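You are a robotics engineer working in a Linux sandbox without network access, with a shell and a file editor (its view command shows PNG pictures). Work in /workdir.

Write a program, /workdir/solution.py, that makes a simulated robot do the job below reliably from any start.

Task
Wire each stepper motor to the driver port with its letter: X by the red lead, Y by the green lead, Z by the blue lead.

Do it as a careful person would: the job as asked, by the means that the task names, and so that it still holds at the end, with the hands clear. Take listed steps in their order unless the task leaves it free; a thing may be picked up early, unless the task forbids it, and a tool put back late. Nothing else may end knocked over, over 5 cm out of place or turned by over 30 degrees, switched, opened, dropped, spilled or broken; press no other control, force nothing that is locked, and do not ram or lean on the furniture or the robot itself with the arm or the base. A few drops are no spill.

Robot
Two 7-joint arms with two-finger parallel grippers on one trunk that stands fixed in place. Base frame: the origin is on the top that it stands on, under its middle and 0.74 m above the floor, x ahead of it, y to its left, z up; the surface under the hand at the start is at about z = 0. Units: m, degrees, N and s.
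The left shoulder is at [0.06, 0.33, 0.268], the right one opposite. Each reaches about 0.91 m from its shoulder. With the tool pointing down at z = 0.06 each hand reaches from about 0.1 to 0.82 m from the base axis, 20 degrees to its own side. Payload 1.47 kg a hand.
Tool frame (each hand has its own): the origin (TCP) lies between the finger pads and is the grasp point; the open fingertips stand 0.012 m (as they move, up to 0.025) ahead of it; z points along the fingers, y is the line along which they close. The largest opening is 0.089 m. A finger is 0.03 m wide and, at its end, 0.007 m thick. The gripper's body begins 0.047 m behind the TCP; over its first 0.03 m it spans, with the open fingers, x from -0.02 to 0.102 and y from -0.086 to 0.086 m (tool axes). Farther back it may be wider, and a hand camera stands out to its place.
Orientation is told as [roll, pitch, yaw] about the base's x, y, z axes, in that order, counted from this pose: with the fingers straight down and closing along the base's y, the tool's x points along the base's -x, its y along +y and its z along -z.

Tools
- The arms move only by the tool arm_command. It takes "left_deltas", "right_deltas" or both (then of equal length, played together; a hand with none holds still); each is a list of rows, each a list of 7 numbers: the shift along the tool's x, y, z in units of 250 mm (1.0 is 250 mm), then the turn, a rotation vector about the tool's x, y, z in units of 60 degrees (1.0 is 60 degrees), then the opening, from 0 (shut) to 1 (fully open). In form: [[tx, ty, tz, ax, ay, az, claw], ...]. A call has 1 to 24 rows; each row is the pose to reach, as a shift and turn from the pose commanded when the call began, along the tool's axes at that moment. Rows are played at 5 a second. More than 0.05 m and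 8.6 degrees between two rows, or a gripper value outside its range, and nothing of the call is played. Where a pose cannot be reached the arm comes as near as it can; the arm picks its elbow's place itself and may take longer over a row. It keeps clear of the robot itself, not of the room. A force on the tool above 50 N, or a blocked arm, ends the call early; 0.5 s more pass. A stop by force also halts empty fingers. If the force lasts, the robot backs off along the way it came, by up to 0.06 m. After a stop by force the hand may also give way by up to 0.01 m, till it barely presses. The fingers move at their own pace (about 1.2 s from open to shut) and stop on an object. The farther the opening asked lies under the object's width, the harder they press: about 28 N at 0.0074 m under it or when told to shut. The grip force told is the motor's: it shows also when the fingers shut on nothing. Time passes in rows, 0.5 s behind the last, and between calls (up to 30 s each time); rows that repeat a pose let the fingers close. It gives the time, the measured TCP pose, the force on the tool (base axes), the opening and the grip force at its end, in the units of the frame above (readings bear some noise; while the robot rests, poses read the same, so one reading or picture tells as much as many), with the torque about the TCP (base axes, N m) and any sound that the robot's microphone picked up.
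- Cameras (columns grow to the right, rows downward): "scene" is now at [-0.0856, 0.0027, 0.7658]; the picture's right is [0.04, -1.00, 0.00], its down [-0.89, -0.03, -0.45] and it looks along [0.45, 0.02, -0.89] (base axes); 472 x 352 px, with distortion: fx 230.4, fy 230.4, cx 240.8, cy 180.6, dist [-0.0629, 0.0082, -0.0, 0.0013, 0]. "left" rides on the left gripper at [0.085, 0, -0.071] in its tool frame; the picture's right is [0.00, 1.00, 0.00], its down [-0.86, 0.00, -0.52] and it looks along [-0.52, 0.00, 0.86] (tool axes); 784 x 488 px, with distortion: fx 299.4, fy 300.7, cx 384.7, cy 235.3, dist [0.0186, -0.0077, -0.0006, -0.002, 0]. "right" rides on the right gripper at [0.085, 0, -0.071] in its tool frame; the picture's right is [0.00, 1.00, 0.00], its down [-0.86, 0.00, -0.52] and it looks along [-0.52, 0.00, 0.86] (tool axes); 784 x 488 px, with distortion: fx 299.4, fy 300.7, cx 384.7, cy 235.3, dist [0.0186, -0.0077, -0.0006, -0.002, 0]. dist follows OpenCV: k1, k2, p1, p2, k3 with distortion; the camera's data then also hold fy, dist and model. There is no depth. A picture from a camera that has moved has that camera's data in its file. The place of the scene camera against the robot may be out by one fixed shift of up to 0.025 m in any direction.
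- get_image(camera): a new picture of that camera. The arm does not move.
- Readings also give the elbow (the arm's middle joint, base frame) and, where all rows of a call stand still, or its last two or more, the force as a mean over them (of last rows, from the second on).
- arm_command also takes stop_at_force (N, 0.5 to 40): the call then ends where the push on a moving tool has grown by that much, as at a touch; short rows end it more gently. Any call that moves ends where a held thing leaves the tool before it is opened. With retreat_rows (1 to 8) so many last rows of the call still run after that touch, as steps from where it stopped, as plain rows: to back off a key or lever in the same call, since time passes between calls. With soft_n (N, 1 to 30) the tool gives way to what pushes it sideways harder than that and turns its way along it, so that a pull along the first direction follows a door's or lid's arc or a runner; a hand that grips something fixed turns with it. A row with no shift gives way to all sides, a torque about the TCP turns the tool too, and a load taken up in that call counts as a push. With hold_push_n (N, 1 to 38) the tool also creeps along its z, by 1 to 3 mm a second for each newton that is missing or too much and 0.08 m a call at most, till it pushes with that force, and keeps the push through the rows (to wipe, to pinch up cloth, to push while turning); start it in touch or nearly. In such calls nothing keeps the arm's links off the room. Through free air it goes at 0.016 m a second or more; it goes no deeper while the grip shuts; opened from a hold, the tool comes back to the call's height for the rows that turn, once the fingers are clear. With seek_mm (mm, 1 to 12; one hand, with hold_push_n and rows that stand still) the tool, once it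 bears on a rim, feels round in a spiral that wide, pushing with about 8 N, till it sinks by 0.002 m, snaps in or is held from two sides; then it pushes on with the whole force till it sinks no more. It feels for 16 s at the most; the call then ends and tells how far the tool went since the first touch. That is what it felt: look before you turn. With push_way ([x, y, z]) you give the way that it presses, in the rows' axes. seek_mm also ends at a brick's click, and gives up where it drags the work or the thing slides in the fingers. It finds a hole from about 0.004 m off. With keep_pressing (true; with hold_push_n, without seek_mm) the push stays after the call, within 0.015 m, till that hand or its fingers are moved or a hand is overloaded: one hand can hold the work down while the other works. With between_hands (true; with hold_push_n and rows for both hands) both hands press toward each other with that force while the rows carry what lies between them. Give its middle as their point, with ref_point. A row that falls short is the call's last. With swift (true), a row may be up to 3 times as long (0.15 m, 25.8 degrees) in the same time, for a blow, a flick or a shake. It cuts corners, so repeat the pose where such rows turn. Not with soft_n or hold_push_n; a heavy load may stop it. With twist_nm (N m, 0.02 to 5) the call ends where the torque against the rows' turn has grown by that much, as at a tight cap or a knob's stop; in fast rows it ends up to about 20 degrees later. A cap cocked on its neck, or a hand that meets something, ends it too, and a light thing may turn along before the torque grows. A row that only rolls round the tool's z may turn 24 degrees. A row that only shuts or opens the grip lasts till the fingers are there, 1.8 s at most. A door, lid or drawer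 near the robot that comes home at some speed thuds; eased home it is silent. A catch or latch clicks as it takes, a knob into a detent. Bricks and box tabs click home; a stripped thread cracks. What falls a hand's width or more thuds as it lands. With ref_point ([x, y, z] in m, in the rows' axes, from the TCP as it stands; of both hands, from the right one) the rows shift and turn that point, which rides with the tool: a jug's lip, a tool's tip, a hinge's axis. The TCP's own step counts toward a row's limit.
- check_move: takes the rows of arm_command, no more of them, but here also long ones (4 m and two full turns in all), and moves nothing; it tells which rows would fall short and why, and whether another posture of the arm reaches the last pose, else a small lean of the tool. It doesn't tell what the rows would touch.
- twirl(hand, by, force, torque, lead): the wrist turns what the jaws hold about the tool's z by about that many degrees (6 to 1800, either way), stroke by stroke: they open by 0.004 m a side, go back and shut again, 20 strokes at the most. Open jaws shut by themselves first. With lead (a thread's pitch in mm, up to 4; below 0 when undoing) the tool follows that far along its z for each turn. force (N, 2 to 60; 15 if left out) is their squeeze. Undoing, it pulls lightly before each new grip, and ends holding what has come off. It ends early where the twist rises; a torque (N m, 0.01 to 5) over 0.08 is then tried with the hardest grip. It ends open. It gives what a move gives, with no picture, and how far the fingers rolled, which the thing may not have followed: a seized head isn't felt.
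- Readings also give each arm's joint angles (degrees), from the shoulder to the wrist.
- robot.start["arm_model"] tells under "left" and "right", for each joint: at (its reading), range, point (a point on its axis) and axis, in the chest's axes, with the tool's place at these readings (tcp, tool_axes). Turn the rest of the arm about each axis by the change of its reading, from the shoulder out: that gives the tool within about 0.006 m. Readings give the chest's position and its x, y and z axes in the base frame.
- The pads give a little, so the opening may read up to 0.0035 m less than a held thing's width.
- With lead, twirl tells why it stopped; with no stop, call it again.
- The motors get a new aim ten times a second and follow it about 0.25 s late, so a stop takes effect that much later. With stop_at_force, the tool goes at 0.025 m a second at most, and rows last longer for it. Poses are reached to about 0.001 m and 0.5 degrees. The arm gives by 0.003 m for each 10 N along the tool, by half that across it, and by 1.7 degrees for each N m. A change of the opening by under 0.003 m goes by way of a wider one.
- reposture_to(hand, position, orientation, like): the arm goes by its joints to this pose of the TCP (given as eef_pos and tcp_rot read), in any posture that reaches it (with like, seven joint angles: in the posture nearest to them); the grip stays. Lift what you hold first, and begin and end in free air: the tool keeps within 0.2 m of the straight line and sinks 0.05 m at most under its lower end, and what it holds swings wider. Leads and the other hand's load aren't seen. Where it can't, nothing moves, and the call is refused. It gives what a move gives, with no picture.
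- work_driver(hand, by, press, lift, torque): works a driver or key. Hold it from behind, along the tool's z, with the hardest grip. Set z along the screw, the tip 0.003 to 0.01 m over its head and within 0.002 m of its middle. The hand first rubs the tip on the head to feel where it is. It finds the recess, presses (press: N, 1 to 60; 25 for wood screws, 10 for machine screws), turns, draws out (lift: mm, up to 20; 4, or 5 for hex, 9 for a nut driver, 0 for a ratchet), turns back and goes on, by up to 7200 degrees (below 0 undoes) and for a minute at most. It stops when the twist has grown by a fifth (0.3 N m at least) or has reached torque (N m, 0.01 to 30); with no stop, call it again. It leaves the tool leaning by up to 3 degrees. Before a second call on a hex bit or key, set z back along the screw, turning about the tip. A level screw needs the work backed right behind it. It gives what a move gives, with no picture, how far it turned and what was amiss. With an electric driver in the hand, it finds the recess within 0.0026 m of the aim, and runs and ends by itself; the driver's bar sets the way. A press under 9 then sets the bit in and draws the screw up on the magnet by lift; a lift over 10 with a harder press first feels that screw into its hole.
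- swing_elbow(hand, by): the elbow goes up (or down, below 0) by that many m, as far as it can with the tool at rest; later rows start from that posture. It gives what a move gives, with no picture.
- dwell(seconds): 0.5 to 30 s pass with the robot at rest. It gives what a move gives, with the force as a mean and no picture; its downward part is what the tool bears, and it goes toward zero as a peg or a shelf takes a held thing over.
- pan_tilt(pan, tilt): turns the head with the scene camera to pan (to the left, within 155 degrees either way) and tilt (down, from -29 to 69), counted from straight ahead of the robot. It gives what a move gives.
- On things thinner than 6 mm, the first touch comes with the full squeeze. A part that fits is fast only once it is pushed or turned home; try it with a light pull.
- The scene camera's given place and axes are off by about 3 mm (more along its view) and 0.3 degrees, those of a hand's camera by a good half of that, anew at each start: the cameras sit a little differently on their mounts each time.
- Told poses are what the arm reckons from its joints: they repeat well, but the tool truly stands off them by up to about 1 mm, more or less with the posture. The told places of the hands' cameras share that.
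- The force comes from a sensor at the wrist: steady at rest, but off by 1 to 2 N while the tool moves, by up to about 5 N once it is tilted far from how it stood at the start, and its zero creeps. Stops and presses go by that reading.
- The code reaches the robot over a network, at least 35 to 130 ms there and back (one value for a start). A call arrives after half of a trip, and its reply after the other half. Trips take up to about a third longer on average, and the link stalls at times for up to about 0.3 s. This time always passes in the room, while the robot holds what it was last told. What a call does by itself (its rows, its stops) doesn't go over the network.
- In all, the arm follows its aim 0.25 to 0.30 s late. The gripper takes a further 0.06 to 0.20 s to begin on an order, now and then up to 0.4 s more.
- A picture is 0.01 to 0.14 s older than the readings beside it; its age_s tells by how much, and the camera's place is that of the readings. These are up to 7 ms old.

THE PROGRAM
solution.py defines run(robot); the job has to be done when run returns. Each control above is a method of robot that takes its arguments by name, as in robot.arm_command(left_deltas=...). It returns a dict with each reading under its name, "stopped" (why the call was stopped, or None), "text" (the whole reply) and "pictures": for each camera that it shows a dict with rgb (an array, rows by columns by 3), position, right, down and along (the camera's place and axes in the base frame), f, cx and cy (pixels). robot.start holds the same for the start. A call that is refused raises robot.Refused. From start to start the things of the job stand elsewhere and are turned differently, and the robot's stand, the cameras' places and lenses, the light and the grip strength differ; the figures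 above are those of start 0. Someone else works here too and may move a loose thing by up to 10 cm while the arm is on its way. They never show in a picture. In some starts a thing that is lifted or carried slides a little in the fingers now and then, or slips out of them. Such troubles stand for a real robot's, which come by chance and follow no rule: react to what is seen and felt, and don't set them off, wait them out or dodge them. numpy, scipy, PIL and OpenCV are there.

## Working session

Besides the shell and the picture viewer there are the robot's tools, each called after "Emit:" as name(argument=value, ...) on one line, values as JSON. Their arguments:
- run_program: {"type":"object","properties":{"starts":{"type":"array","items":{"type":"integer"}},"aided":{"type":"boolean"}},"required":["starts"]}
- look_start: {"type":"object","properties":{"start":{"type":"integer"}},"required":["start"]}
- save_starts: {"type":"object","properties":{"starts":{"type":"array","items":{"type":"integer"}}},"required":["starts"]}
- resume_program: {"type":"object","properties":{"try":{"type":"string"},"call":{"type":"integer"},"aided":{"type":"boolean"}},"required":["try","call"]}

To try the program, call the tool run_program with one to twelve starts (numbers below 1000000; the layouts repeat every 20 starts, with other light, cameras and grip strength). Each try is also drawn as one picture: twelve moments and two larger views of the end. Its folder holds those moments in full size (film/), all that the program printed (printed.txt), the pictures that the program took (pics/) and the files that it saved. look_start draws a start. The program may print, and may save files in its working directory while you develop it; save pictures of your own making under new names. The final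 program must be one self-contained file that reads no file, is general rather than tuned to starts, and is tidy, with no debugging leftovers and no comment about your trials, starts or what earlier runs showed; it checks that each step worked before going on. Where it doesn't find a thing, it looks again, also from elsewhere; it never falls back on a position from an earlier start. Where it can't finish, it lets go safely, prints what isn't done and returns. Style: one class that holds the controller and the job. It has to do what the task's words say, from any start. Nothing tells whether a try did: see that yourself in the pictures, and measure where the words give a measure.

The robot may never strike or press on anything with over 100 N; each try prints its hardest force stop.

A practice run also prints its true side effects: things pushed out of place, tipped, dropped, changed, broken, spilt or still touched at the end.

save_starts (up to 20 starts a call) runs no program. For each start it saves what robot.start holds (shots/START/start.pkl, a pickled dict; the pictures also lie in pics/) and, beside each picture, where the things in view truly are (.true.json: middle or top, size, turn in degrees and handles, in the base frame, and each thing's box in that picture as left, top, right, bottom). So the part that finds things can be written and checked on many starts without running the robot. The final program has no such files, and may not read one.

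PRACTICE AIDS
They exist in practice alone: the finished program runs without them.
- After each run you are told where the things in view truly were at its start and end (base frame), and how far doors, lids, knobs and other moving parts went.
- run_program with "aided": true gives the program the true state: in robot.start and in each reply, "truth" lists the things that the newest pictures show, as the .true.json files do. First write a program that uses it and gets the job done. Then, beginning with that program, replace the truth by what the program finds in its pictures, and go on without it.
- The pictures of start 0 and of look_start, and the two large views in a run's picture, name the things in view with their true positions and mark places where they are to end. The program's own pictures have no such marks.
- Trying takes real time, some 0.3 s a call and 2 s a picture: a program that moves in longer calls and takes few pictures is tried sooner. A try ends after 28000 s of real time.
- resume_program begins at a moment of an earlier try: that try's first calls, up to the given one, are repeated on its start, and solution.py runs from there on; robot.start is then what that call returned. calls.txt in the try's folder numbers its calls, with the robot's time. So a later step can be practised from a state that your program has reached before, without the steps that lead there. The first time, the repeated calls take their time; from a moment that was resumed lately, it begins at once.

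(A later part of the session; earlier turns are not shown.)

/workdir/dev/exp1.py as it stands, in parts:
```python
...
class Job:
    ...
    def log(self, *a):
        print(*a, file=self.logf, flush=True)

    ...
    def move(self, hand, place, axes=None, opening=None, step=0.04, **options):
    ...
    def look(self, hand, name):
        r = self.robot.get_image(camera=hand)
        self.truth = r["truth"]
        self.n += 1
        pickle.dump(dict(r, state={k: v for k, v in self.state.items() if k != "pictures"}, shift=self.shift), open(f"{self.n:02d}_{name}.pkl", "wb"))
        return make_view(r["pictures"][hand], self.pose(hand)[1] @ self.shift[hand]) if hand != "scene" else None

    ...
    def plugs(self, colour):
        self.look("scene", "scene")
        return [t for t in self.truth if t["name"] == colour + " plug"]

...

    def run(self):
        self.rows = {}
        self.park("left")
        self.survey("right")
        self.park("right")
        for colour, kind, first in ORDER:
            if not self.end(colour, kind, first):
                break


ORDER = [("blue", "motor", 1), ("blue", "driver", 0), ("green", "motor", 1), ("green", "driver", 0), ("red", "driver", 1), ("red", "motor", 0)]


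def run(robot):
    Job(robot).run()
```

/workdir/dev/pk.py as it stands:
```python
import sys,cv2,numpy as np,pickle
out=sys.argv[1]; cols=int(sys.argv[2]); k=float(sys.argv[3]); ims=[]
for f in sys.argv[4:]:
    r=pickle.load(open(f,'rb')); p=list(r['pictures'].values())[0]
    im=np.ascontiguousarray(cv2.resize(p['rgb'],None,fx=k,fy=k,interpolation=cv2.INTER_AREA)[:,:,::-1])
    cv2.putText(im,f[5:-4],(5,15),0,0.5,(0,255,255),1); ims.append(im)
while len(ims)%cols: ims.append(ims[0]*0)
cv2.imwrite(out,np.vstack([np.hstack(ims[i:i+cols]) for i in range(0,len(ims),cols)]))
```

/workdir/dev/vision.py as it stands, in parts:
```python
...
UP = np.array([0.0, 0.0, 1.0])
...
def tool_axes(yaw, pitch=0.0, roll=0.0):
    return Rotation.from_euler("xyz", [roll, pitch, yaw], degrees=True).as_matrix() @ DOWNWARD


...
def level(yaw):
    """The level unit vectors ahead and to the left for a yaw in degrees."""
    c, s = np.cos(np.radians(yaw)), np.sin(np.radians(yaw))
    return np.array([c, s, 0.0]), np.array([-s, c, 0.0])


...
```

View /workdir/runs/009_start3/film.png

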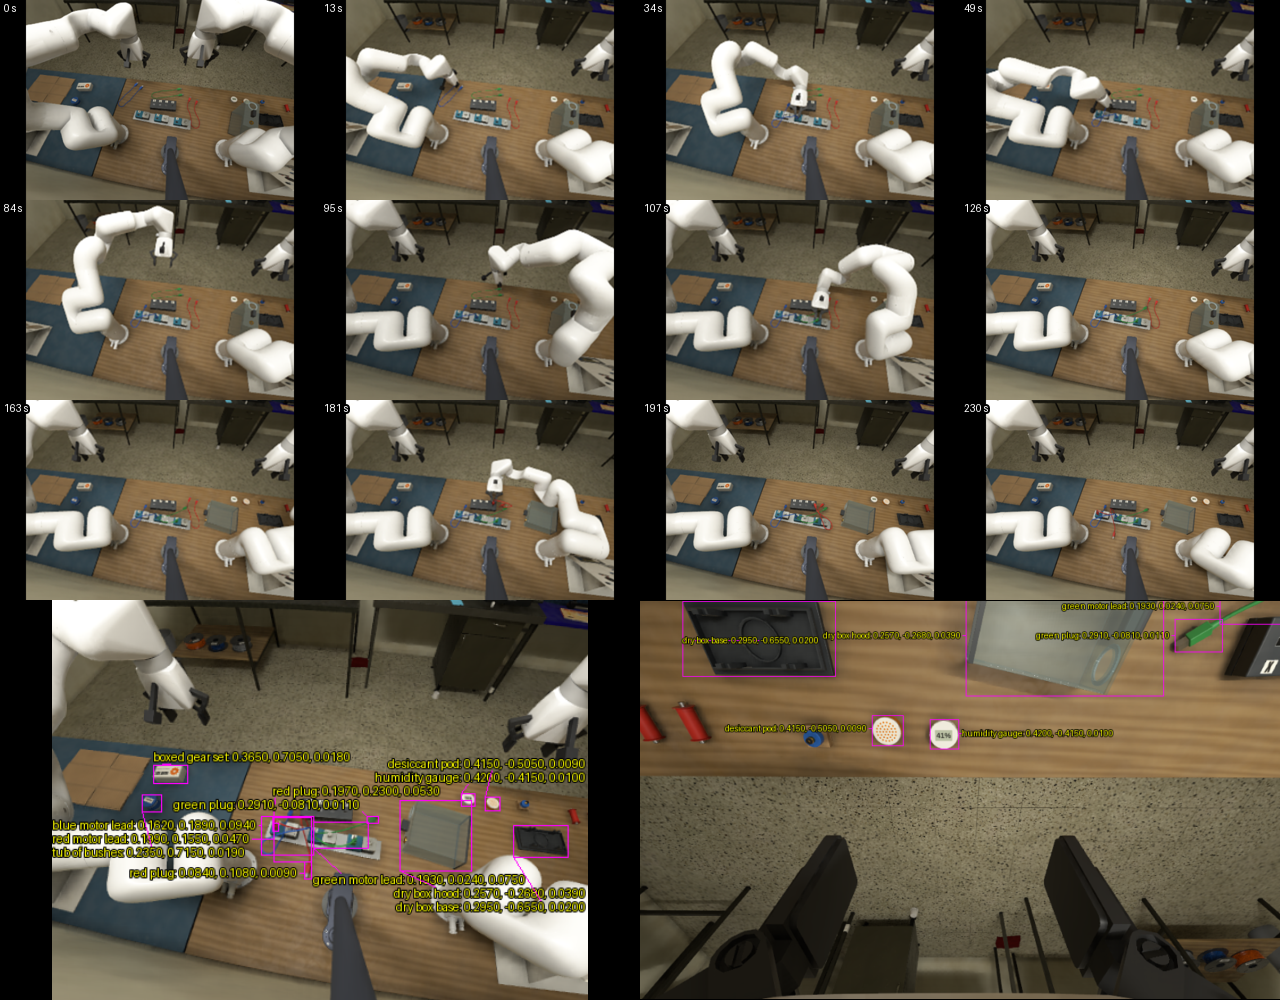

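```bash
cd /workdir && cut -c1-330 runs/009_start3/log.txt | head -75
```

```text
  move l [0.36 0.46 0.33] err [-0.1  0.3 -0.2] 0.1  F [0.0, 0.1, -0.3] gap 0.0888 [  47  -51  -44  125  -33   95 -167]  t 2.0
  move r [0.3455 0.07   0.2554] err [0.2 0.1 0. ] 0.2  F [0.8, 0.0, 0.6] gap 0.0888 [  40   21    3   85   20   95 -137]  t 3.6
  move r [ 0.38 -0.4   0.33] err [-1.   0.  -0.8] 0.3  F [-0.2, -0.1, 0.1] gap 0.0888 [  30  -36  -30  127  -17   85 -173]  t 7.6
== blue motor [0.1867 0.1029 0.0385] [([0.455, 0.313, 0.007], -118.0, 90, [0.0, 0.013]), ([0.43, 0.267, 0.007], -118.0, 90, [0.0, 0.013])]
left -28.0 {'stopped': None, 'text': 'every row is in reach', 'every row is in reach': '', 'pictures': {}}
right -28.0 {'stopped': None, 'text': 'right hand would fall short: row 1, 2, 3, 4 (row 1: the arm is stretched; short by 0.056 m and 2.0 degrees; another posture of the arm reaches the last pose)', 'right hand would fall short': 'row 1, 2, 3, 4 (row 1: the arm is stretched; short by 0.056 m and 2.0 degrees; another posture of t
  move l [0.44   0.321  0.1885] err [-0.8  0.3 -0.4] 0.2  F [0.1, 0.3, 0.3] gap 0.0326 [  70  -50  -63  143  -48   62 -170]  t 9.8
  move l [0.44   0.321  0.0885] err [ 0.2 -0.2  0.2] 0.2  F [0.3, -0.2, 0.3] gap 0.0326 [  78  -44  -83  149  -60   45 -166]  t 11.0
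  move l [0.44   0.321  0.0385] err [-0.2 -0.6  0.3] 0.2  F [0.5, 0.0, 0.3] gap 0.0326 [  88  -41  -98  148  -69   36 -161]  t 12.0
  move l [0.44   0.321  0.0285] err [-0.3  0.6  0. ] 0.3  F [0.4, 0.2, -0.1] gap 0.0326 [  90  -41 -101  148  -71   35 -159]  t 13.0
  move l [0.44   0.321  0.0285] err [ 1.  -0.2 -0.1] 0.5  F [0.1, -0.1, 0.5] gap 0.0152 [  91  -41 -101  148  -71   35 -160]  t 14.3
  move l [0.44   0.321  0.1485] err [-1.   0.1  0. ] 0.2  F [0.2, 0.1, -0.5] gap 0.0152 [  71  -47  -69  147  -51   54 -169]  t 16.4
  move l [0.2381 0.1003 0.153 ] err [-0.1 -0.  -1.1] 0.2  F [1.5, 0.2, -0.1] gap 0.0148 [ 153  -54 -118  114    5  102 -130]  t 20.0
  move l [0.2081 0.1018 0.118 ] err [-0.  -0.2  0.1] 0.2  F [1.2, 0.1, 0.0] gap 0.0148 [ 153  -55 -120  120    3   95 -132]  t 21.3
label [1.3972 0.5836 0.    ] 0.9421981573104858
  move l [0.2081 0.1018 0.079 ] err [ 0.1  0.7 -0.5] 0.3  F [1.3, -0.3, 0.4] gap 0.0148 [ 156  -60 -124  118    0   92 -133]  t 22.4
[([0.186, 0.103, 0.063], -93.0, 1), ([0.292, 0.18, 0.014], -153.0, 59)] port [0.1867 0.1029 0.0385]
  move l [0.2081 0.1018 0.079 ] err [ 0.2 -0.4  0.7] 0.4  F [1.0, 0.2, 0.3] gap 0.0148 [ 157  -60 -124  118    0   92 -133]  t 23.2
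push [1.1526 2.4813 0.5   ] [0.7, -0.2, -0.2] snap stopped in row 3 (left hand): it sank and bears again, or is held from two sides; the commanded pose is now the measured one 33.6
[([0.188, 0.104, 0.046], -90.0, 1), ([0.291, 0.181, 0.015], -122.0, 58)]
  move l [0.2093 0.1043 0.0665] err [2.3 1.  2.3] 3.6  F [0.3, 5.2, 13.1] gap 0.0148 [ 153  -61 -122  120   -3   89 -131]  t 34.5
  move l [0.2116 0.1053 0.0688] err [ 0.2 -0.4  0.8] 0.6  F [3.5, 6.8, 17.5] gap 0.0248 [ 153  -61 -122  119   -3   90 -131]  t 35.6
  move l [0.298  0.0974 0.073 ] err [-2.6 -2.6 -7.3] 3.2  F [0.2, 0.2, 1.0] gap 0.0248 [ 164  -71 -127   93   -3  108 -132]  t 37.2
  move l [0.368 0.094 0.223] err [0.2 0.1 0. ] 0.2  F [0.3, 0.3, -0.1] gap 0.0884 [ 145  -34 -105  103   -5   97 -132]  t 39.1
  move l [0.3455 0.07   0.2554] err [-0.9 -0.1 -0.1] 0.3  F [0.6, 0.3, -0.8] gap 0.0884 [ 136  -25  -92  108   -2   92 -131]  t 40.2
  move l [0.36 0.46 0.33] err [ 2.7 -0.6  0.6] 0.4  F [0.5, 0.0, -0.6] gap 0.0884 [  65  -65  -47  122  -43  107 -155]  t 43.9
== blue driver [0.2892 0.1005 0.0345] [([0.19, 0.107, 0.053], -93.0, 3, [0.034, 0.072]), ([0.291, 0.182, 0.015], -122.0, 58, [-0.004, 0.033])]
left -32.0 {'stopped': None, 'text': 'every row is in reach', 'every row is in reach': '', 'pictures': {}}
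right -32.0 {'stopped': None, 'text': 'every row is in reach', 'every row is in reach': '', 'pictures': {}}
  move l [0.2766 0.191  0.1965] err [ 0.   0.6 -0.1] 0.2  F [0.0, 0.3, -0.3] gap 0.0318 [  80  -70  -39  162  -43   75 -141]  t 47.0
  move l [0.2766 0.191  0.0965] err [ 0.7  0.7 -0.7] 0.1  F [0.3, 0.0, -0.2] gap 0.0318 [  77  -60  -58  172  -62   56 -137]  t 48.2
  move l [0.2766 0.191  0.0465] err [-0.2 -2.7  5.5] 0.9  F [-2.3, -2.2, 11.8] gap 0.0344 [  81  -49  -70  173  -75   43 -132]  t 49.3
  move l [0.2766 0.191  0.0365] err [-0.2  0.2 11.9] 0.5 stopped in row 1 (left hand): the force on the tool changed by as much F [0.5, 2.5, 1.7] gap 0.0326 [  81  -48  -71  173  -76   43 -132]  t 50.1
  move l [0.2766 0.191  0.0365] err [ 0.5 -0.2  4.1] 1.1  F [-4.8, 6.6, 18.8] gap 0.0022 [  84  -44  -73  172  -78   41 -128]  t 51.4
  move l [0.2766 0.191  0.1565] err [   1.9    0.3 -102.9] 0.6 stopped in row 3 (left hand): the held thing left the tool; the comman F [0.4, -0.1, 0.1] gap 0.0 [  81  -48  -69  172  -73   44 -132]  t 52.5
  move l [0.3406 0.1031 0.149 ] err [-2.4 -0.9  0.2] 0.4  F [1.4, 0.0, 0.0] gap 0.0 [ 155  -65 -119   92    0  111 -125]  t 56.3
  move l [0.3107 0.1016 0.114 ] err [ 0.2  0.  -0.6] 0.2  F [1.0, -0.2, 0.3] gap 0.0 [ 155  -66 -121   99   -1  105 -127]  t 57.6
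label [0.7853 0.1107 0.    ] 0.8185099959373474
  move l [0.3107 0.1016 0.075 ] err [-0.7 -0.4  0.1] 0.4  F [0.8, 0.1, -0.1] gap 0.0 [ 157  -70 -124   97   -3  103 -129]  t 58.6
[([0.19, 0.107, 0.053], -94.0, 4), ([0.275, 0.2, 0.015], -105.0, 54)] port [0.2892 0.1005 0.0345]
  move l [0.3107 0.1016 0.075 ] err [ 0.5 -0.4 -0.1] 0.2  F [1.0, -0.1, -0.1] gap 0.0 [ 157  -70 -124   97   -3  104 -129]  t 59.5
push [-0.672   0.3135 -7.1   ] [5.9, -6.1, 9.3] None None 78.5
[([0.19, 0.107, 0.053], -94.0, 4), ([0.275, 0.2, 0.015], -105.0, 54)]
  move l [0.31   0.1019 0.0549] err [-2.6  2.  -2.2] 0.4  F [2.0, -2.6, 4.4] gap 0.0 [ 156  -74 -123   96   -7  103 -128]  t 79.4
  move l [0.3074 0.1039 0.0527] err [-0.8  1.4  0.2] 0.2  F [1.1, 0.8, 4.2] gap 0.0248 [ 156  -74 -123   96   -7  103 -128]  t 80.8
  move l [0.4005 0.1063 0.069 ] err [-0.1  0.2 -0.4] 0.6  F [1.0, 0.0, 0.3] gap 0.0248 [ 166  -80 -124   67   -8  120 -129]  t 82.3
  move l [0.4705 0.1099 0.219 ] err [ 0.9  0.6 -0.2] 0.4  F [0.7, 0.0, 0.2] gap 0.0888 [ 159  -51 -111   75  -18  110 -131]  t 84.2
  move l [0.3455 0.07   0.2554] err [1.  0.6 0.4] 0.2  F [0.5, -0.2, -0.2] gap 0.0888 [ 136  -31  -89  108   -7   92 -126]  t 86.5
  move l [0.36 0.46 0.33] err [ 0.1 -1.1 -0.8] 0.2  F [0.2, -0.5, -0.2] gap 0.0888 [  67  -68  -46  122  -45  109 -152]  t 90.2
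== green motor [ 0.1825 -0.0211  0.0385] [([0.456, -0.021, 0.007], -164.0, 90, [0.0, 0.013]), ([0.406, -0.036, 0.007], -164.0, 90, [0.0, 0.013])]
right -74.0 {'stopped': None, 'text': 'every row is in reach', 'every row is in reach': '', 'pictures': {}}
left -74.0 {'stopped': None, 'text': 'every row is in reach', 'every row is in reach': '', 'pictures': {}}
  move r [ 0.4513 -0.0047  0.1885] err [ 0.3 -1.4 -0.4] 0.1  F [-0.1, 0.3, -0.1] gap 0.0326 [ 41  12   1 107 -10  65 -58]  t 94.0
  move r [ 0.4513 -0.0047  0.0885] err [-0.  -0.   1.2] 0.2  F [-0.2, 0.1, -0.1] gap 0.0326 [ 41  20   1 113 -12  51 -54]  t 95.2
  move r [ 0.4513 -0.0047  0.0385] err [-0.3  0.8 -0.9] 0.3  F [-0.2, 0.2, -0.2] gap 0.0326 [ 43  26  -1 114 -12  43 -53]  t 97.1
  move r [ 0.4513 -0.0047  0.0285] err [0.6 1.2 0.7] 0.2  F [0.1, 0.4, 0.2] gap 0.0326 [ 43  27   0 114 -12  43 -53]  t 98.0
  move r [ 0.4513 -0.0047  0.0285] err [-0.1 -0.9 -0.3] 0.2  F [0.1, 0.7, 0.9] gap 0.0148 [ 43  27   0 114 -12  42 -53]  t 99.6
  move r [ 0.4513 -0.0047  0.1485] err [-1.  -1.1 -1.1] 0.4  F [-0.3, 0.4, -0.4] gap 0.0148 [ 42  15   1 111 -10  58 -56]  t 101.7
  move r [ 0.2339 -0.0236  0.153 ] err [ 0.8 -0.4  0.1] 0.5  F [0.7, 0.5, -0.1] gap 0.0152 [  21   34   14  107   34  107 -151]  t 105.1
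  move r [ 0.204  -0.0222  0.118 ] err [-0.6 -0.2 -0.5] 0.3  F [0.9, 0.3, -0.2] gap 0.0152 [  22   35   15  113   35  100 -154]  t 106.3
label [-0.591   1.9407  0.    ] 0.921031653881073
  move r [ 0.204  -0.0222  0.079 ] err [ 0.2 -0.  -0. ] 0.3  F [0.5, 0.5, 0.0] gap 0.0152 [  22   41   14  111   33   97 -156]  t 107.4
[([0.183, -0.021, 0.061], -94.0, 0), ([0.306, -0.073, 0.011], 62.0, 75)] port [ 0.1825 -0.0211  0.0385]
  move r [ 0.204  -0.0222  0.079 ] err [ 0.2 -0.1  0.1] 0.4  F [0.8, 0.2, -0.2] gap 0.0152 [  22   41   14  111   33   97 -156]  t 108.3
push [ 3.0483  2.0559 -1.2   ] [0.2, 0.4, 2.1] snap stopped in row 3 (right hand): it sank and bears again, or is held from two sides; the commanded pose is now the measured one 115.1
[([0.184, -0.019, 0.046], -93.0, 6), ([0.305, -0.073, 0.011], 61.0, 75)]
  move r [ 0.207  -0.0201  0.0648] err [-1.4 -0.2 -1.6] 0.4  F [-1.6, 1.2, -3.9] gap 0.0148 [  22   44   15  110   33   96 -156]  t 116.0
  move r [ 0.2056 -0.0203  0.0632] err [0. 0. 0.] 0.1  F [0.8, 0.5, 0.0] gap 0.0248 [  22   44   15  110   33   96 -156]  t 117.6
  move r [ 0.2938 -0.0266  0.073 ] err [1.5 0.7 1.1] 0.4  F [0.8, 0.7, 0.3] gap 0.0248 [  18   52   14   91   28  107 -152]  t 119.2
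  move r [ 0.3638 -0.0301  0.223 ] err [-0.5 -0.2  0.7] 0.3  F [0.1, 0.3, 0.0] gap 0.0888 [  21   19   12   96   17   98 -147]  t 121.0
  move r [0.3455 0.07   0.2554] err [-0.3  0.6  0.1] 0.2  F [-0.1, 0.3, 0.2] gap 0.0888 [  30   22   17   86   15   94 -134]  t 122.2
  move r [ 0.38 -0.4   0.33] err [ 0.  -0.2 -1.3] 0.3  F [-0.3, 0.1, 0.0] gap 0.0888 [  27  -35  -29  127  -16   84 -175]  t 126.3
== green driver [0.2902 0.0585 0.0345] [([0.183, -0.019, 0.046], -93.0, 3, [0.027, 0.065]), ([0.305, -0.073, 0.011], 60.0, 75, [-0.003, 0.025])]
right 150.0 {'stopped': None, 'text': 'right hand would fall short: row 1, 2, 3, 4, 5 (row 1: joint 2, 7 at its end (1 is at the shoulder); short by 0.133 m and 57.0 degrees; another posture of the arm reaches the last pose)', 'right hand would fall short': 'row 1, 2, 3, 4, 5 (row 1: joint 2, 7 at its end (1 is at the shoulder);
left 150.0 {'stopped': None, 'text': 'every row is in reach', 'every row is in reach': '', 'pictures': {}}
```

```bash
cd /workdir && cut -c1-230 runs/009_start3/log.txt | sed -n '76,135p' | grep -v "every row" | grep -E "==|push|stopped|^\[|move r" | head -40; ls runs/009_start3/*.pkl | xargs -n1 basename | tr '\n' ' '
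```

```text
  move r [ 0.3197 -0.0815  0.1925] err [  27.6 -139.2   59.6] 65.6 stopped in row 13 (right hand): the arm was blocked (upper arm on some F [-0.3, -0.1, 0.0] gap 0.0318 [ 128 -106  -41  134  -61  129 -175]  t 129.5
  move r [ 0.3197 -0.0815  0.0925] err [  28.1 -140.6  160.1] 65.6 stopped in row 2 (right hand): the arm was blocked (upper arm on somet F [-0.3, 0.4, 0.1] gap 0.0318 [ 129 -106  -41  133  -61  129 -175]  t 130.4
  move r [ 0.3197 -0.0815  0.0425] err [  28.4 -141.9  210.7] 65.5 stopped in row 2 (right hand): the arm was blocked (upper arm on somet F [-0.3, 0.1, 0.0] gap 0.0318 [ 129 -106  -41  133  -61  130 -175]  t 131.3
  move r [ 0.3197 -0.0815  0.0325] err [  28.6 -142.3  220.5] 65.2 stopped in row 1 (right hand): the arm was blocked (upper arm on somet F [-0.2, 0.2, 0.3] gap 0.0318 [ 129 -106  -41  133  -61  130 -176]  t 132.2
  move r [ 0.3197 -0.0815  0.0325] err [  28.9 -143.5  221. ] 65.1 stopped in row 2 (right hand): the arm was blocked (upper arm on somet F [-0.2, 0.2, 0.3] gap 0.0 [ 129 -106  -40  133  -61  131 -176]  t 133.0
  move r [ 0.3197 -0.0815  0.1525] err [  29.1 -144.4  101.8] 65.1 stopped in row 2 (right hand): the arm was blocked (upper arm on somet F [-0.2, 0.4, 0.2] gap 0.0 [ 130 -106  -40  133  -61  131 -176]  t 133.9
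  move r [0.3417 0.0609 0.149 ] err [  0.7 -55.4  19.8] 20.8  F [0.6, 0.5, 0.0] gap 0.0 [ 175  -88  -89   69  -26  123 -116]  t 137.2
  move r [0.3117 0.0595 0.114 ] err [ 30.  -49.8  49. ] 18.3  F [0.6, 0.7, -0.2] gap 0.0 [ 175  -88  -90   69  -25  122 -114]  t 138.1
  move r [0.3117 0.0595 0.075 ] err [ 23.6 -42.3  73. ] 15.5  F [0.6, 0.3, -0.1] gap 0.0 [ 175  -92  -89   70  -26  120 -111]  t 139.2
[([0.183, -0.019, 0.046], -93.0, 3), ([0.305, -0.073, 0.011], 60.0, 75)] port [0.2902 0.0585 0.0345]
  move r [0.3117 0.0595 0.075 ] err [ 22.8 -39.2  65.6] 13.8  F [0.8, 0.5, -0.1] gap 0.0 [ 175  -93  -90   69  -26  119 -111]  t 140.1
push [ 24.5739 -39.7202  75.8   ] [0.4, 0.5, -0.1] None None 152.7
[([0.183, -0.019, 0.046], -93.0, 3), ([0.305, -0.073, 0.011], 60.0, 75)]
  move r [0.3363 0.0198 0.1378] err [-0.8  0.3 -0.4] 0.4  F [0.4, 0.4, 0.3] gap 0.0 [ 173  -97  -91   68  -20  119 -100]  t 154.5
  move r [0.3355 0.0201 0.1374] err [-0.1  0.   0. ] 0.0  F [0.6, 0.7, -0.1] gap 0.0248 [ 173  -97  -91   68  -20  119 -100]  t 155.7
  move r [0.4016 0.0637 0.069 ] err [-59.3 -41.2  61.8] 0.2  F [0.9, 0.4, 0.1] gap 0.0248 [ 175  -94  -96   65  -16  118 -104]  t 156.5
  move r [0.4716 0.0669 0.219 ] err [-125.5  -44.   -86.1] 38.8  F [0.4, 0.8, 0.2] gap 0.0888 [175 -98 -89  65 -23 120 -99]  t 157.9
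  move r [0.3455 0.07   0.2554] err [ 0.5 -0.3 -0.5] 0.5  F [0.2, -0.1, -0.3] gap 0.0888 [172 -72 -78  83 -40 106 -92]  t 159.7
  move r [ 0.38 -0.4   0.33] err [-0.7 -0.1  1.2] 0.2  F [-0.4, 0.6, -0.1] gap 0.0888 [ 104  -90  -37  118  -57  134 -123]  t 163.2
== red driver [0.2922 0.0168 0.0345] [([0.383, -0.1, 0.007], -107.0, 90, [0.0, 0.013]), ([0.367, -0.149, 0.007], -108.0, 90, [0.0, 0.013])]
  move r [ 0.3508 -0.1437  0.1885] err [ 0.3 -0.3 -1. ] 0.5  F [-0.3, 0.4, -0.4] gap 0.0326 [124 -81 -60 143 -70 103 -70]  t 165.5
  move r [ 0.3508 -0.1437  0.0885] err [ 1.   0.1 -0.4] 0.4  F [-0.5, 0.3, 0.1] gap 0.0326 [121 -85 -76 150 -86  95 -69]  t 166.9
  move r [ 0.3508 -0.1437  0.0385] err [0.2 0.3 0.4] 0.3  F [-0.8, 0.4, -0.4] gap 0.0326 [121 -86 -86 151 -94  92 -69]  t 167.9
  move r [ 0.3508 -0.1437  0.0285] err [-0.6 -0.4 -0.5] 0.3  F [-0.6, 0.1, 0.1] gap 0.0326 [121 -86 -88 152 -96  91 -68]  t 169.0
  move r [ 0.3508 -0.1437  0.0285] err [ 0.7 -0.3  0.9] 0.5  F [-0.5, 0.4, -0.3] gap 0.0148 [121 -86 -88 151 -96  91 -68]  t 170.3
  move r [ 0.3508 -0.1437  0.1485] err [-0.8  0.7 -0.3] 0.4  F [-0.5, 0.2, -0.2] gap 0.0148 [123 -83 -66 147 -76 100 -70]  t 172.2
  move r [0.3437 0.0192 0.149 ] err [-0.1  0.1 -0.3] 0.1  F [0.7, 0.5, -0.8] gap 0.0148 [174 -99 -87  66 -22 121 -97]  t 175.3
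  move r [0.3137 0.0178 0.114 ] err [ 0.6 -0.1  0.5] 0.1  F [0.9, 0.6, -0.4] gap 0.0148 [ 170  -99  -93   75  -22  114 -100]  t 176.6
  move r [0.3137 0.0178 0.075 ] err [ 1.6 -0.   2.1] 0.4  F [0.7, 0.7, -0.4] gap 0.0148 [ 171 -102  -95   73  -25  114 -104]  t 177.6
[([0.323, -0.056, 0.014], -93.0, 64), ([0.293, 0.017, 0.061], -87.0, 1)] port [0.2922 0.0168 0.0345]
  move r [0.3137 0.0178 0.075 ] err [-0.6  0.5  1.5] 0.2  F [0.5, 0.9, 0.0] gap 0.0148 [ 171 -102  -95   73  -25  114 -104]  t 178.5
push [ 4.6025 -0.6251  9.8   ] [0.6, 0.5, -0.1] None stopped in row 3 (right hand): the arm was blocked (forearm on something outside); the commanded pose is now the measured one 180.2
[([0.324, -0.055, 0.014], -92.0, 62), ([0.296, 0.016, 0.052], -88.0, 0)]
  move r [0.3183 0.0172 0.0718] err [ 3.6 -1.3  0.4] 0.5 stopped in row 1 (right hand): the arm was blocked (forearm on somethi F [0.5, 0.7, -0.2] gap 0.0148 [ 171 -102  -95   71  -25  115 -104]  t 181.4
  move r [0.3219 0.0159 0.0722] err [-0.8  0.4  0.5] 0.0  F [0.3, 0.7, -0.3] gap 0.0248 [ 171 -102  -95   71  -25  115 -104]  t 182.6
  move r [0.4036 0.022  0.069 ] err [-60.3  -6.2   7.3] 1.6 stopped in row 3 (right hand): the arm was blocked (forearm on somethi F [0.4, 0.7, -0.2] gap 0.0248 [ 174 -100  -94   64  -25  118 -106]  t 184.5
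  move r [0.4735 0.0252 0.219 ] err [ -97.5   -8.1 -109.7] 29.4  F [0.4, 0.6, 0.2] gap 0.0888 [ 175  -92  -95   63  -26  117 -108]  t 186.1
  move r [0.3455 0.07   0.2554] err [-0.1  0.2 -0.2] 0.5  F [0.2, 0.4, 0.8] gap 0.0888 [171 -67 -82  84 -36 103 -94]  t 187.7
  move r [ 0.38 -0.4   0.33] err [ 0.6 -1.6 -0.9] 0.5  F [-0.4, -0.4, -0.2] gap 0.0888 [  98  -86  -40  119  -55  128 -127]  t 191.1
== red motor [0.1939 0.2309 0.0385] [([0.326, -0.052, 0.009], -121.0, 72, [-0.003, 0.022]), ([0.301, 0.003, 0.041], -69.0, 81, [0.032, 0.05])]
01_survey.pkl 02_scene.pkl 03_blue_pre.pkl 04_blue_held.pkl 05_blue_hov0.pkl 06_blue_hov1.pkl 07_blue_hov2.pkl 08_blue_in.pkl 09_blue_out.pkl 10_survey.pkl 11_scene.pkl 12_blue_pre.pkl 13_blue_held.pkl 14_blue_hov0.pkl 15_blue_hov1.pkl 16_blue_hov2.pkl 17_blue_in.pkl 18_blue_out.pkl 19_survey.pkl 20_scene.pkl 21_green_pre.pkl 22_green_held.pkl 23_green_hov0.pkl 24_green_hov1.pkl 25_green_hov2.pkl 26_green_in.pkl 27_green_out.pkl 28_survey.pkl 29_scene.pkl 30_green_pre.pkl 31_green_held.pkl 32_green_hov0.pkl 33_green_hov1.pkl 34_green_hov2.pkl 35_green_in.pkl 36_green_out.pkl 37_survey.pkl 38_scene.pkl 39_red_pre.pkl 40_red_held.pkl 41_red_hov0.pkl 42_red_hov1.pkl 43_red_hov2.pkl 44_red_in.pkl 45_red_out.pkl 46_survey.pkl 47_scene.pkl 48_red_pre.pkl 49_red_held.pkl 50_red_hov0.pkl 51_red_hov1.pkl 52_red_hov2.pkl 53_red_in.pkl 54_red_out.pkl 55_survey.pkl 
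```

```bash
cd /workdir && d=runs/009_start3; python3 dev/pk.py view/a.png 3 0.8 $d/01_survey.pkl $d/04_blue_held.pkl $d/05_blue_hov0.pkl $d/06_blue_hov1.pkl $d/08_blue_in.pkl $d/09_blue_out.pkl $d/10_survey.pkl $d/19_survey.pkl $d/28_survey.pkl
```

```text
(no output)
```

View /workdir/view/a.png

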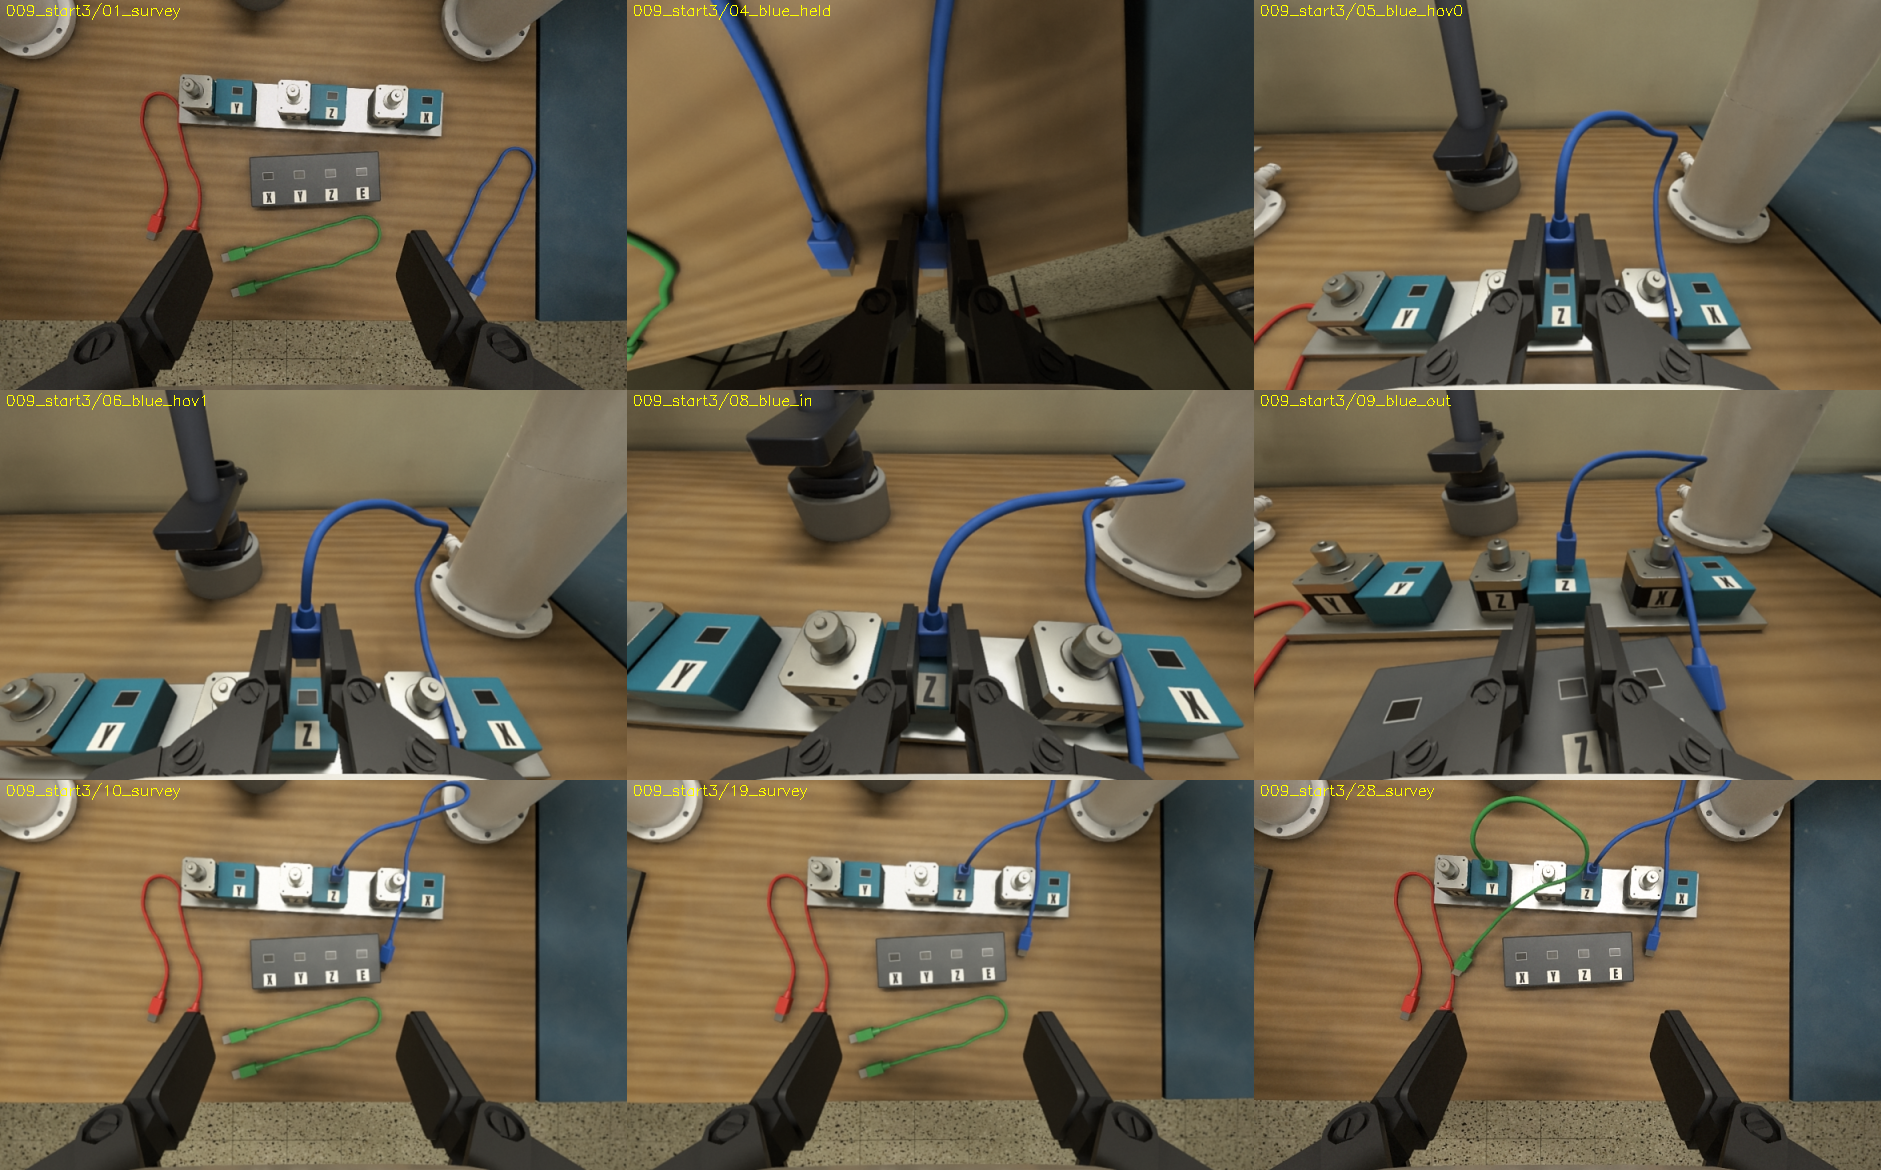

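```bash
cd /workdir && python3 - <<'EOF'
s=open('dev/exp1.py').read()
a=s.index('    def run(self):')
s=s[:a]+'''    def run(self):
        self.move("left", (0.40, 0.40, 0.33), tool_axes(20))
        colour, hand = "green", "right"
        t = max(self.plugs(colour), key=lambda t: t["centre"][0])
        heading = (t["yaw"] + 90 + 180) % 360 - 180
        grasp = np.array(t["centre"]) + level(heading)[0] * (0.0065 - 0.0235) + UP * 0.0215
        Rg = tool_axes(heading, -10)
        self.move(hand, grasp + UP * 0.16, Rg, opening=0.36)
        self.move(hand, grasp + UP * 0.01, Rg)
        self.move(hand, grasp, Rg)
        self.move(hand, grasp, Rg, opening=0.0)
        self.move(hand, grasp + UP * 0.2, Rg, step=0.02)
        self.move("left", (0.45, 0.28, 0.2), tool_axes(60, 80))
        for i, (p, R) in enumerate([((0.40, 0.0, 0.42), tool_axes(-90, -10)), ((0.40, 0.0, 0.42), tool_axes(-45, -10)), ((0.40, 0.0, 0.42), tool_axes(-30, 40)), ((0.36, -0.02, 0.40), tool_axes(-30, 80)), ((0.40, 0.0, 0.45), tool_axes(-90, -40))]):
            self.move(hand, p, R, step=0.02)
            for k in range(6):
                r = self.robot.get_image(camera="left")
                self.log(i, [(t["centre"], t["yaw"], t["tilt"]) for t in r["truth"] if t["name"] == colour + " plug"])
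                self.robot.dwell(seconds=0.5)
            self.look("left", f"hang{i}")
            self.look("scene", f"hang{i}")


def run(robot):
    Job(robot).run()
'''
open('dev/exp2.py','w').write(s)
EOF
cat dev/vision.py dev/exp2.py > solution.py
```

```text
(no output)
```

Emit:
run_program(starts=[3], aided=true)

```text
start 3: the program ran to its end; ended at 60 s after 83 calls; force stops 0; side effects: mt green a is still touched; picture: runs/010_start3/film.png
truly, at the start (base frame, m): red motor lead middle [0.256, -0.129, 0.003]; red plug middle [0.383, -0.1, 0.007], turned -108.0 degrees; red plug middle [0.367, -0.149, 0.007], turned -108.0 degrees; green motor lead middle [0.396, 0.091, 0.003]; green plug middle [0.456, -0.021, 0.007], turned -164.0 degrees; green plug middle [0.406, -0.036, 0.007], turned -164.0 degrees; blue motor lead middle [0.333, 0.349, 0.003]; blue plug middle [0.455, 0.313, 0.007], turned -118.0 degrees; blue plug middle [0.43, 0.267, 0.007], turned -118.0 degrees; stepper driver unit middle [0.297, 0.081, 0.017], turned 93.0 degrees; motor test rig middle [0.194, 0.076, 0.036], turned 87.0 degrees; dry box hood middle [0.235, -0.41, 0.1], turned 165.0 degrees
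truly, at the end (base frame, m): red motor lead middle [0.256, -0.129, 0.003]; red plug middle [0.383, -0.1, 0.007], turned -108.0 degrees; red plug middle [0.367, -0.149, 0.007], turned -108.0 degrees; green motor lead middle [0.38, 0.021, 0.247]; green plug middle [0.395, -0.026, 0.427], turned -175.0 degrees; green plug middle [0.299, 0.019, 0.049], turned 3.0 degrees; blue motor lead middle [0.333, 0.349, 0.003]; blue plug middle [0.455, 0.313, 0.007], turned -118.0 degrees; blue plug middle [0.43, 0.267, 0.007], turned -118.0 degrees; stepper driver unit middle [0.297, 0.081, 0.017], turned 93.0 degrees; motor test rig middle [0.194, 0.076, 0.036], turned 87.0 degrees
```

```bash
cd /workdir && d=runs/010_start3; cut -c1-200 $d/log.txt | tail -37; python3 dev/pk.py view/a.png 3 0.8 $d/02_hang0.pkl $d/04_hang1.pkl $d/06_hang2.pkl $d/08_hang3.pkl $d/10_hang4.pkl; python3 dev/pk.py view/b.png 3 1.3 $d/03_hang0.pkl $d/05_hang1.pkl $d/07_hang2.pkl $d/09_hang3.pkl $d/11_hang4.pkl
```

```text
  move r [ 0.4513 -0.0047  0.2285] err [ 0.1 -1.1  0.4] 0.4  F [0.2, 0.1, -0.1] gap 0.0148 [ 37  10   6 103 -10  71 -58]  t 10.5
  move l [0.45 0.28 0.2 ] err [0.4 1.  0.5] 0.4  F [0.8, -0.1, 0.3] gap 0.0888 [  15   42  -46   98   57  132 -162]  t 13.4
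  move r [0.4  0.   0.42] err [-0.5  0.6  0.1] 0.3  F [-0.3, 0.0, -0.6] gap 0.0152 [ 40   9   8  72  -8 105 -42]  t 16.2
0 [([0.4, -0.017, 0.398], 180.0, 90), ([0.382, 0.028, 0.027], 29.0, 15)]
0 [([0.4, -0.017, 0.398], 180.0, 90), ([0.379, 0.053, 0.025], 25.0, 11)]
0 [([0.4, -0.017, 0.398], 180.0, 90), ([0.377, 0.063, 0.025], 23.0, 10)]
0 [([0.4, -0.017, 0.398], 180.0, 90), ([0.376, 0.071, 0.025], 22.0, 9)]
0 [([0.4, -0.017, 0.398], 180.0, 90), ([0.376, 0.076, 0.025], 21.0, 8)]
0 [([0.4, -0.017, 0.398], 180.0, 90), ([0.376, 0.077, 0.025], 20.0, 8)]
  move r [0.4  0.   0.42] err [ 0.5 -0.  -0.1] 0.4  F [0.0, -0.1, -0.4] gap 0.0152 [ 38   2  11  83 -10  95 -85]  t 24.9
1 [([0.413, -0.012, 0.398], -135.0, 90), ([0.356, 0.066, 0.022], 63.0, 4)]
1 [([0.413, -0.012, 0.397], -135.0, 90), ([0.342, 0.054, 0.022], 63.0, 5)]
1 [([0.413, -0.012, 0.397], -135.0, 90), ([0.342, 0.054, 0.022], 64.0, 5)]
1 [([0.413, -0.012, 0.397], -135.0, 90), ([0.342, 0.054, 0.022], 64.0, 5)]
1 [([0.413, -0.012, 0.397], -135.0, 90), ([0.342, 0.054, 0.022], 64.0, 5)]
1 [([0.413, -0.012, 0.397], -135.0, 90), ([0.342, 0.054, 0.022], 64.0, 5)]
  move r [0.4  0.   0.42] err [ 0.1 -0.4 -0.4] 0.5  F [-0.1, -0.6, 0.5] gap 0.0152 [  25   16    0   71   35  113 -115]  t 33.9
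2 [([0.395, 0.002, 0.392], -120.0, 40), ([0.323, 0.047, 0.07], 85.0, 7)]
2 [([0.395, 0.002, 0.392], -120.0, 40), ([0.313, 0.041, 0.07], 86.0, 6)]
2 [([0.395, 0.002, 0.392], -120.0, 40), ([0.307, 0.037, 0.069], 85.0, 6)]
2 [([0.395, 0.002, 0.392], -120.0, 40), ([0.304, 0.034, 0.068], 85.0, 7)]
2 [([0.395, 0.002, 0.392], -120.0, 40), ([0.304, 0.034, 0.068], 85.0, 7)]
2 [([0.395, 0.002, 0.392], -120.0, 40), ([0.304, 0.034, 0.068], 85.0, 7)]
  move r [ 0.36 -0.02  0.4 ] err [ 0.2 -0.1  0.2] 0.3  F [0.6, 0.3, 0.4] gap 0.0148 [  15   18    1   91   60  125 -123]  t 42.4
3 [([0.341, -0.009, 0.383], -120.0, 1), ([0.287, 0.024, 0.087], 93.0, 7)]
3 [([0.341, -0.009, 0.383], -120.0, 1), ([0.279, 0.017, 0.085], 93.0, 6)]
3 [([0.341, -0.009, 0.383], -120.0, 1), ([0.274, 0.012, 0.083], 92.0, 6)]
3 [([0.341, -0.009, 0.383], -120.0, 1), ([0.272, 0.008, 0.082], 91.0, 6)]
3 [([0.341, -0.009, 0.383], -120.0, 1), ([0.272, 0.007, 0.082], 91.0, 6)]
3 [([0.341, -0.009, 0.383], -120.0, 1), ([0.272, 0.007, 0.082], 91.0, 6)]
  move r [0.4  0.   0.45] err [-5.7 -2.7 -7.3] 15.2  F [0.2, 0.3, -1.0] gap 0.0152 [ 54  41  -2  18 -19 142 -57]  t 53.2
4 [([0.394, -0.026, 0.427], -175.0, 107), ([0.299, 0.019, 0.049], 3.0, 26)]
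4 [([0.395, -0.026, 0.427], -175.0, 107), ([0.299, 0.019, 0.049], 3.0, 26)]
4 [([0.395, -0.026, 0.427], -175.0, 107), ([0.299, 0.019, 0.049], 3.0, 26)]
4 [([0.395, -0.026, 0.427], -175.0, 107), ([0.299, 0.019, 0.049], 3.0, 26)]
4 [([0.395, -0.026, 0.427], -175.0, 107), ([0.299, 0.019, 0.049], 3.0, 26)]
4 [([0.395, -0.026, 0.427], -175.0, 107), ([0.299, 0.019, 0.049], 3.0, 26)]
```

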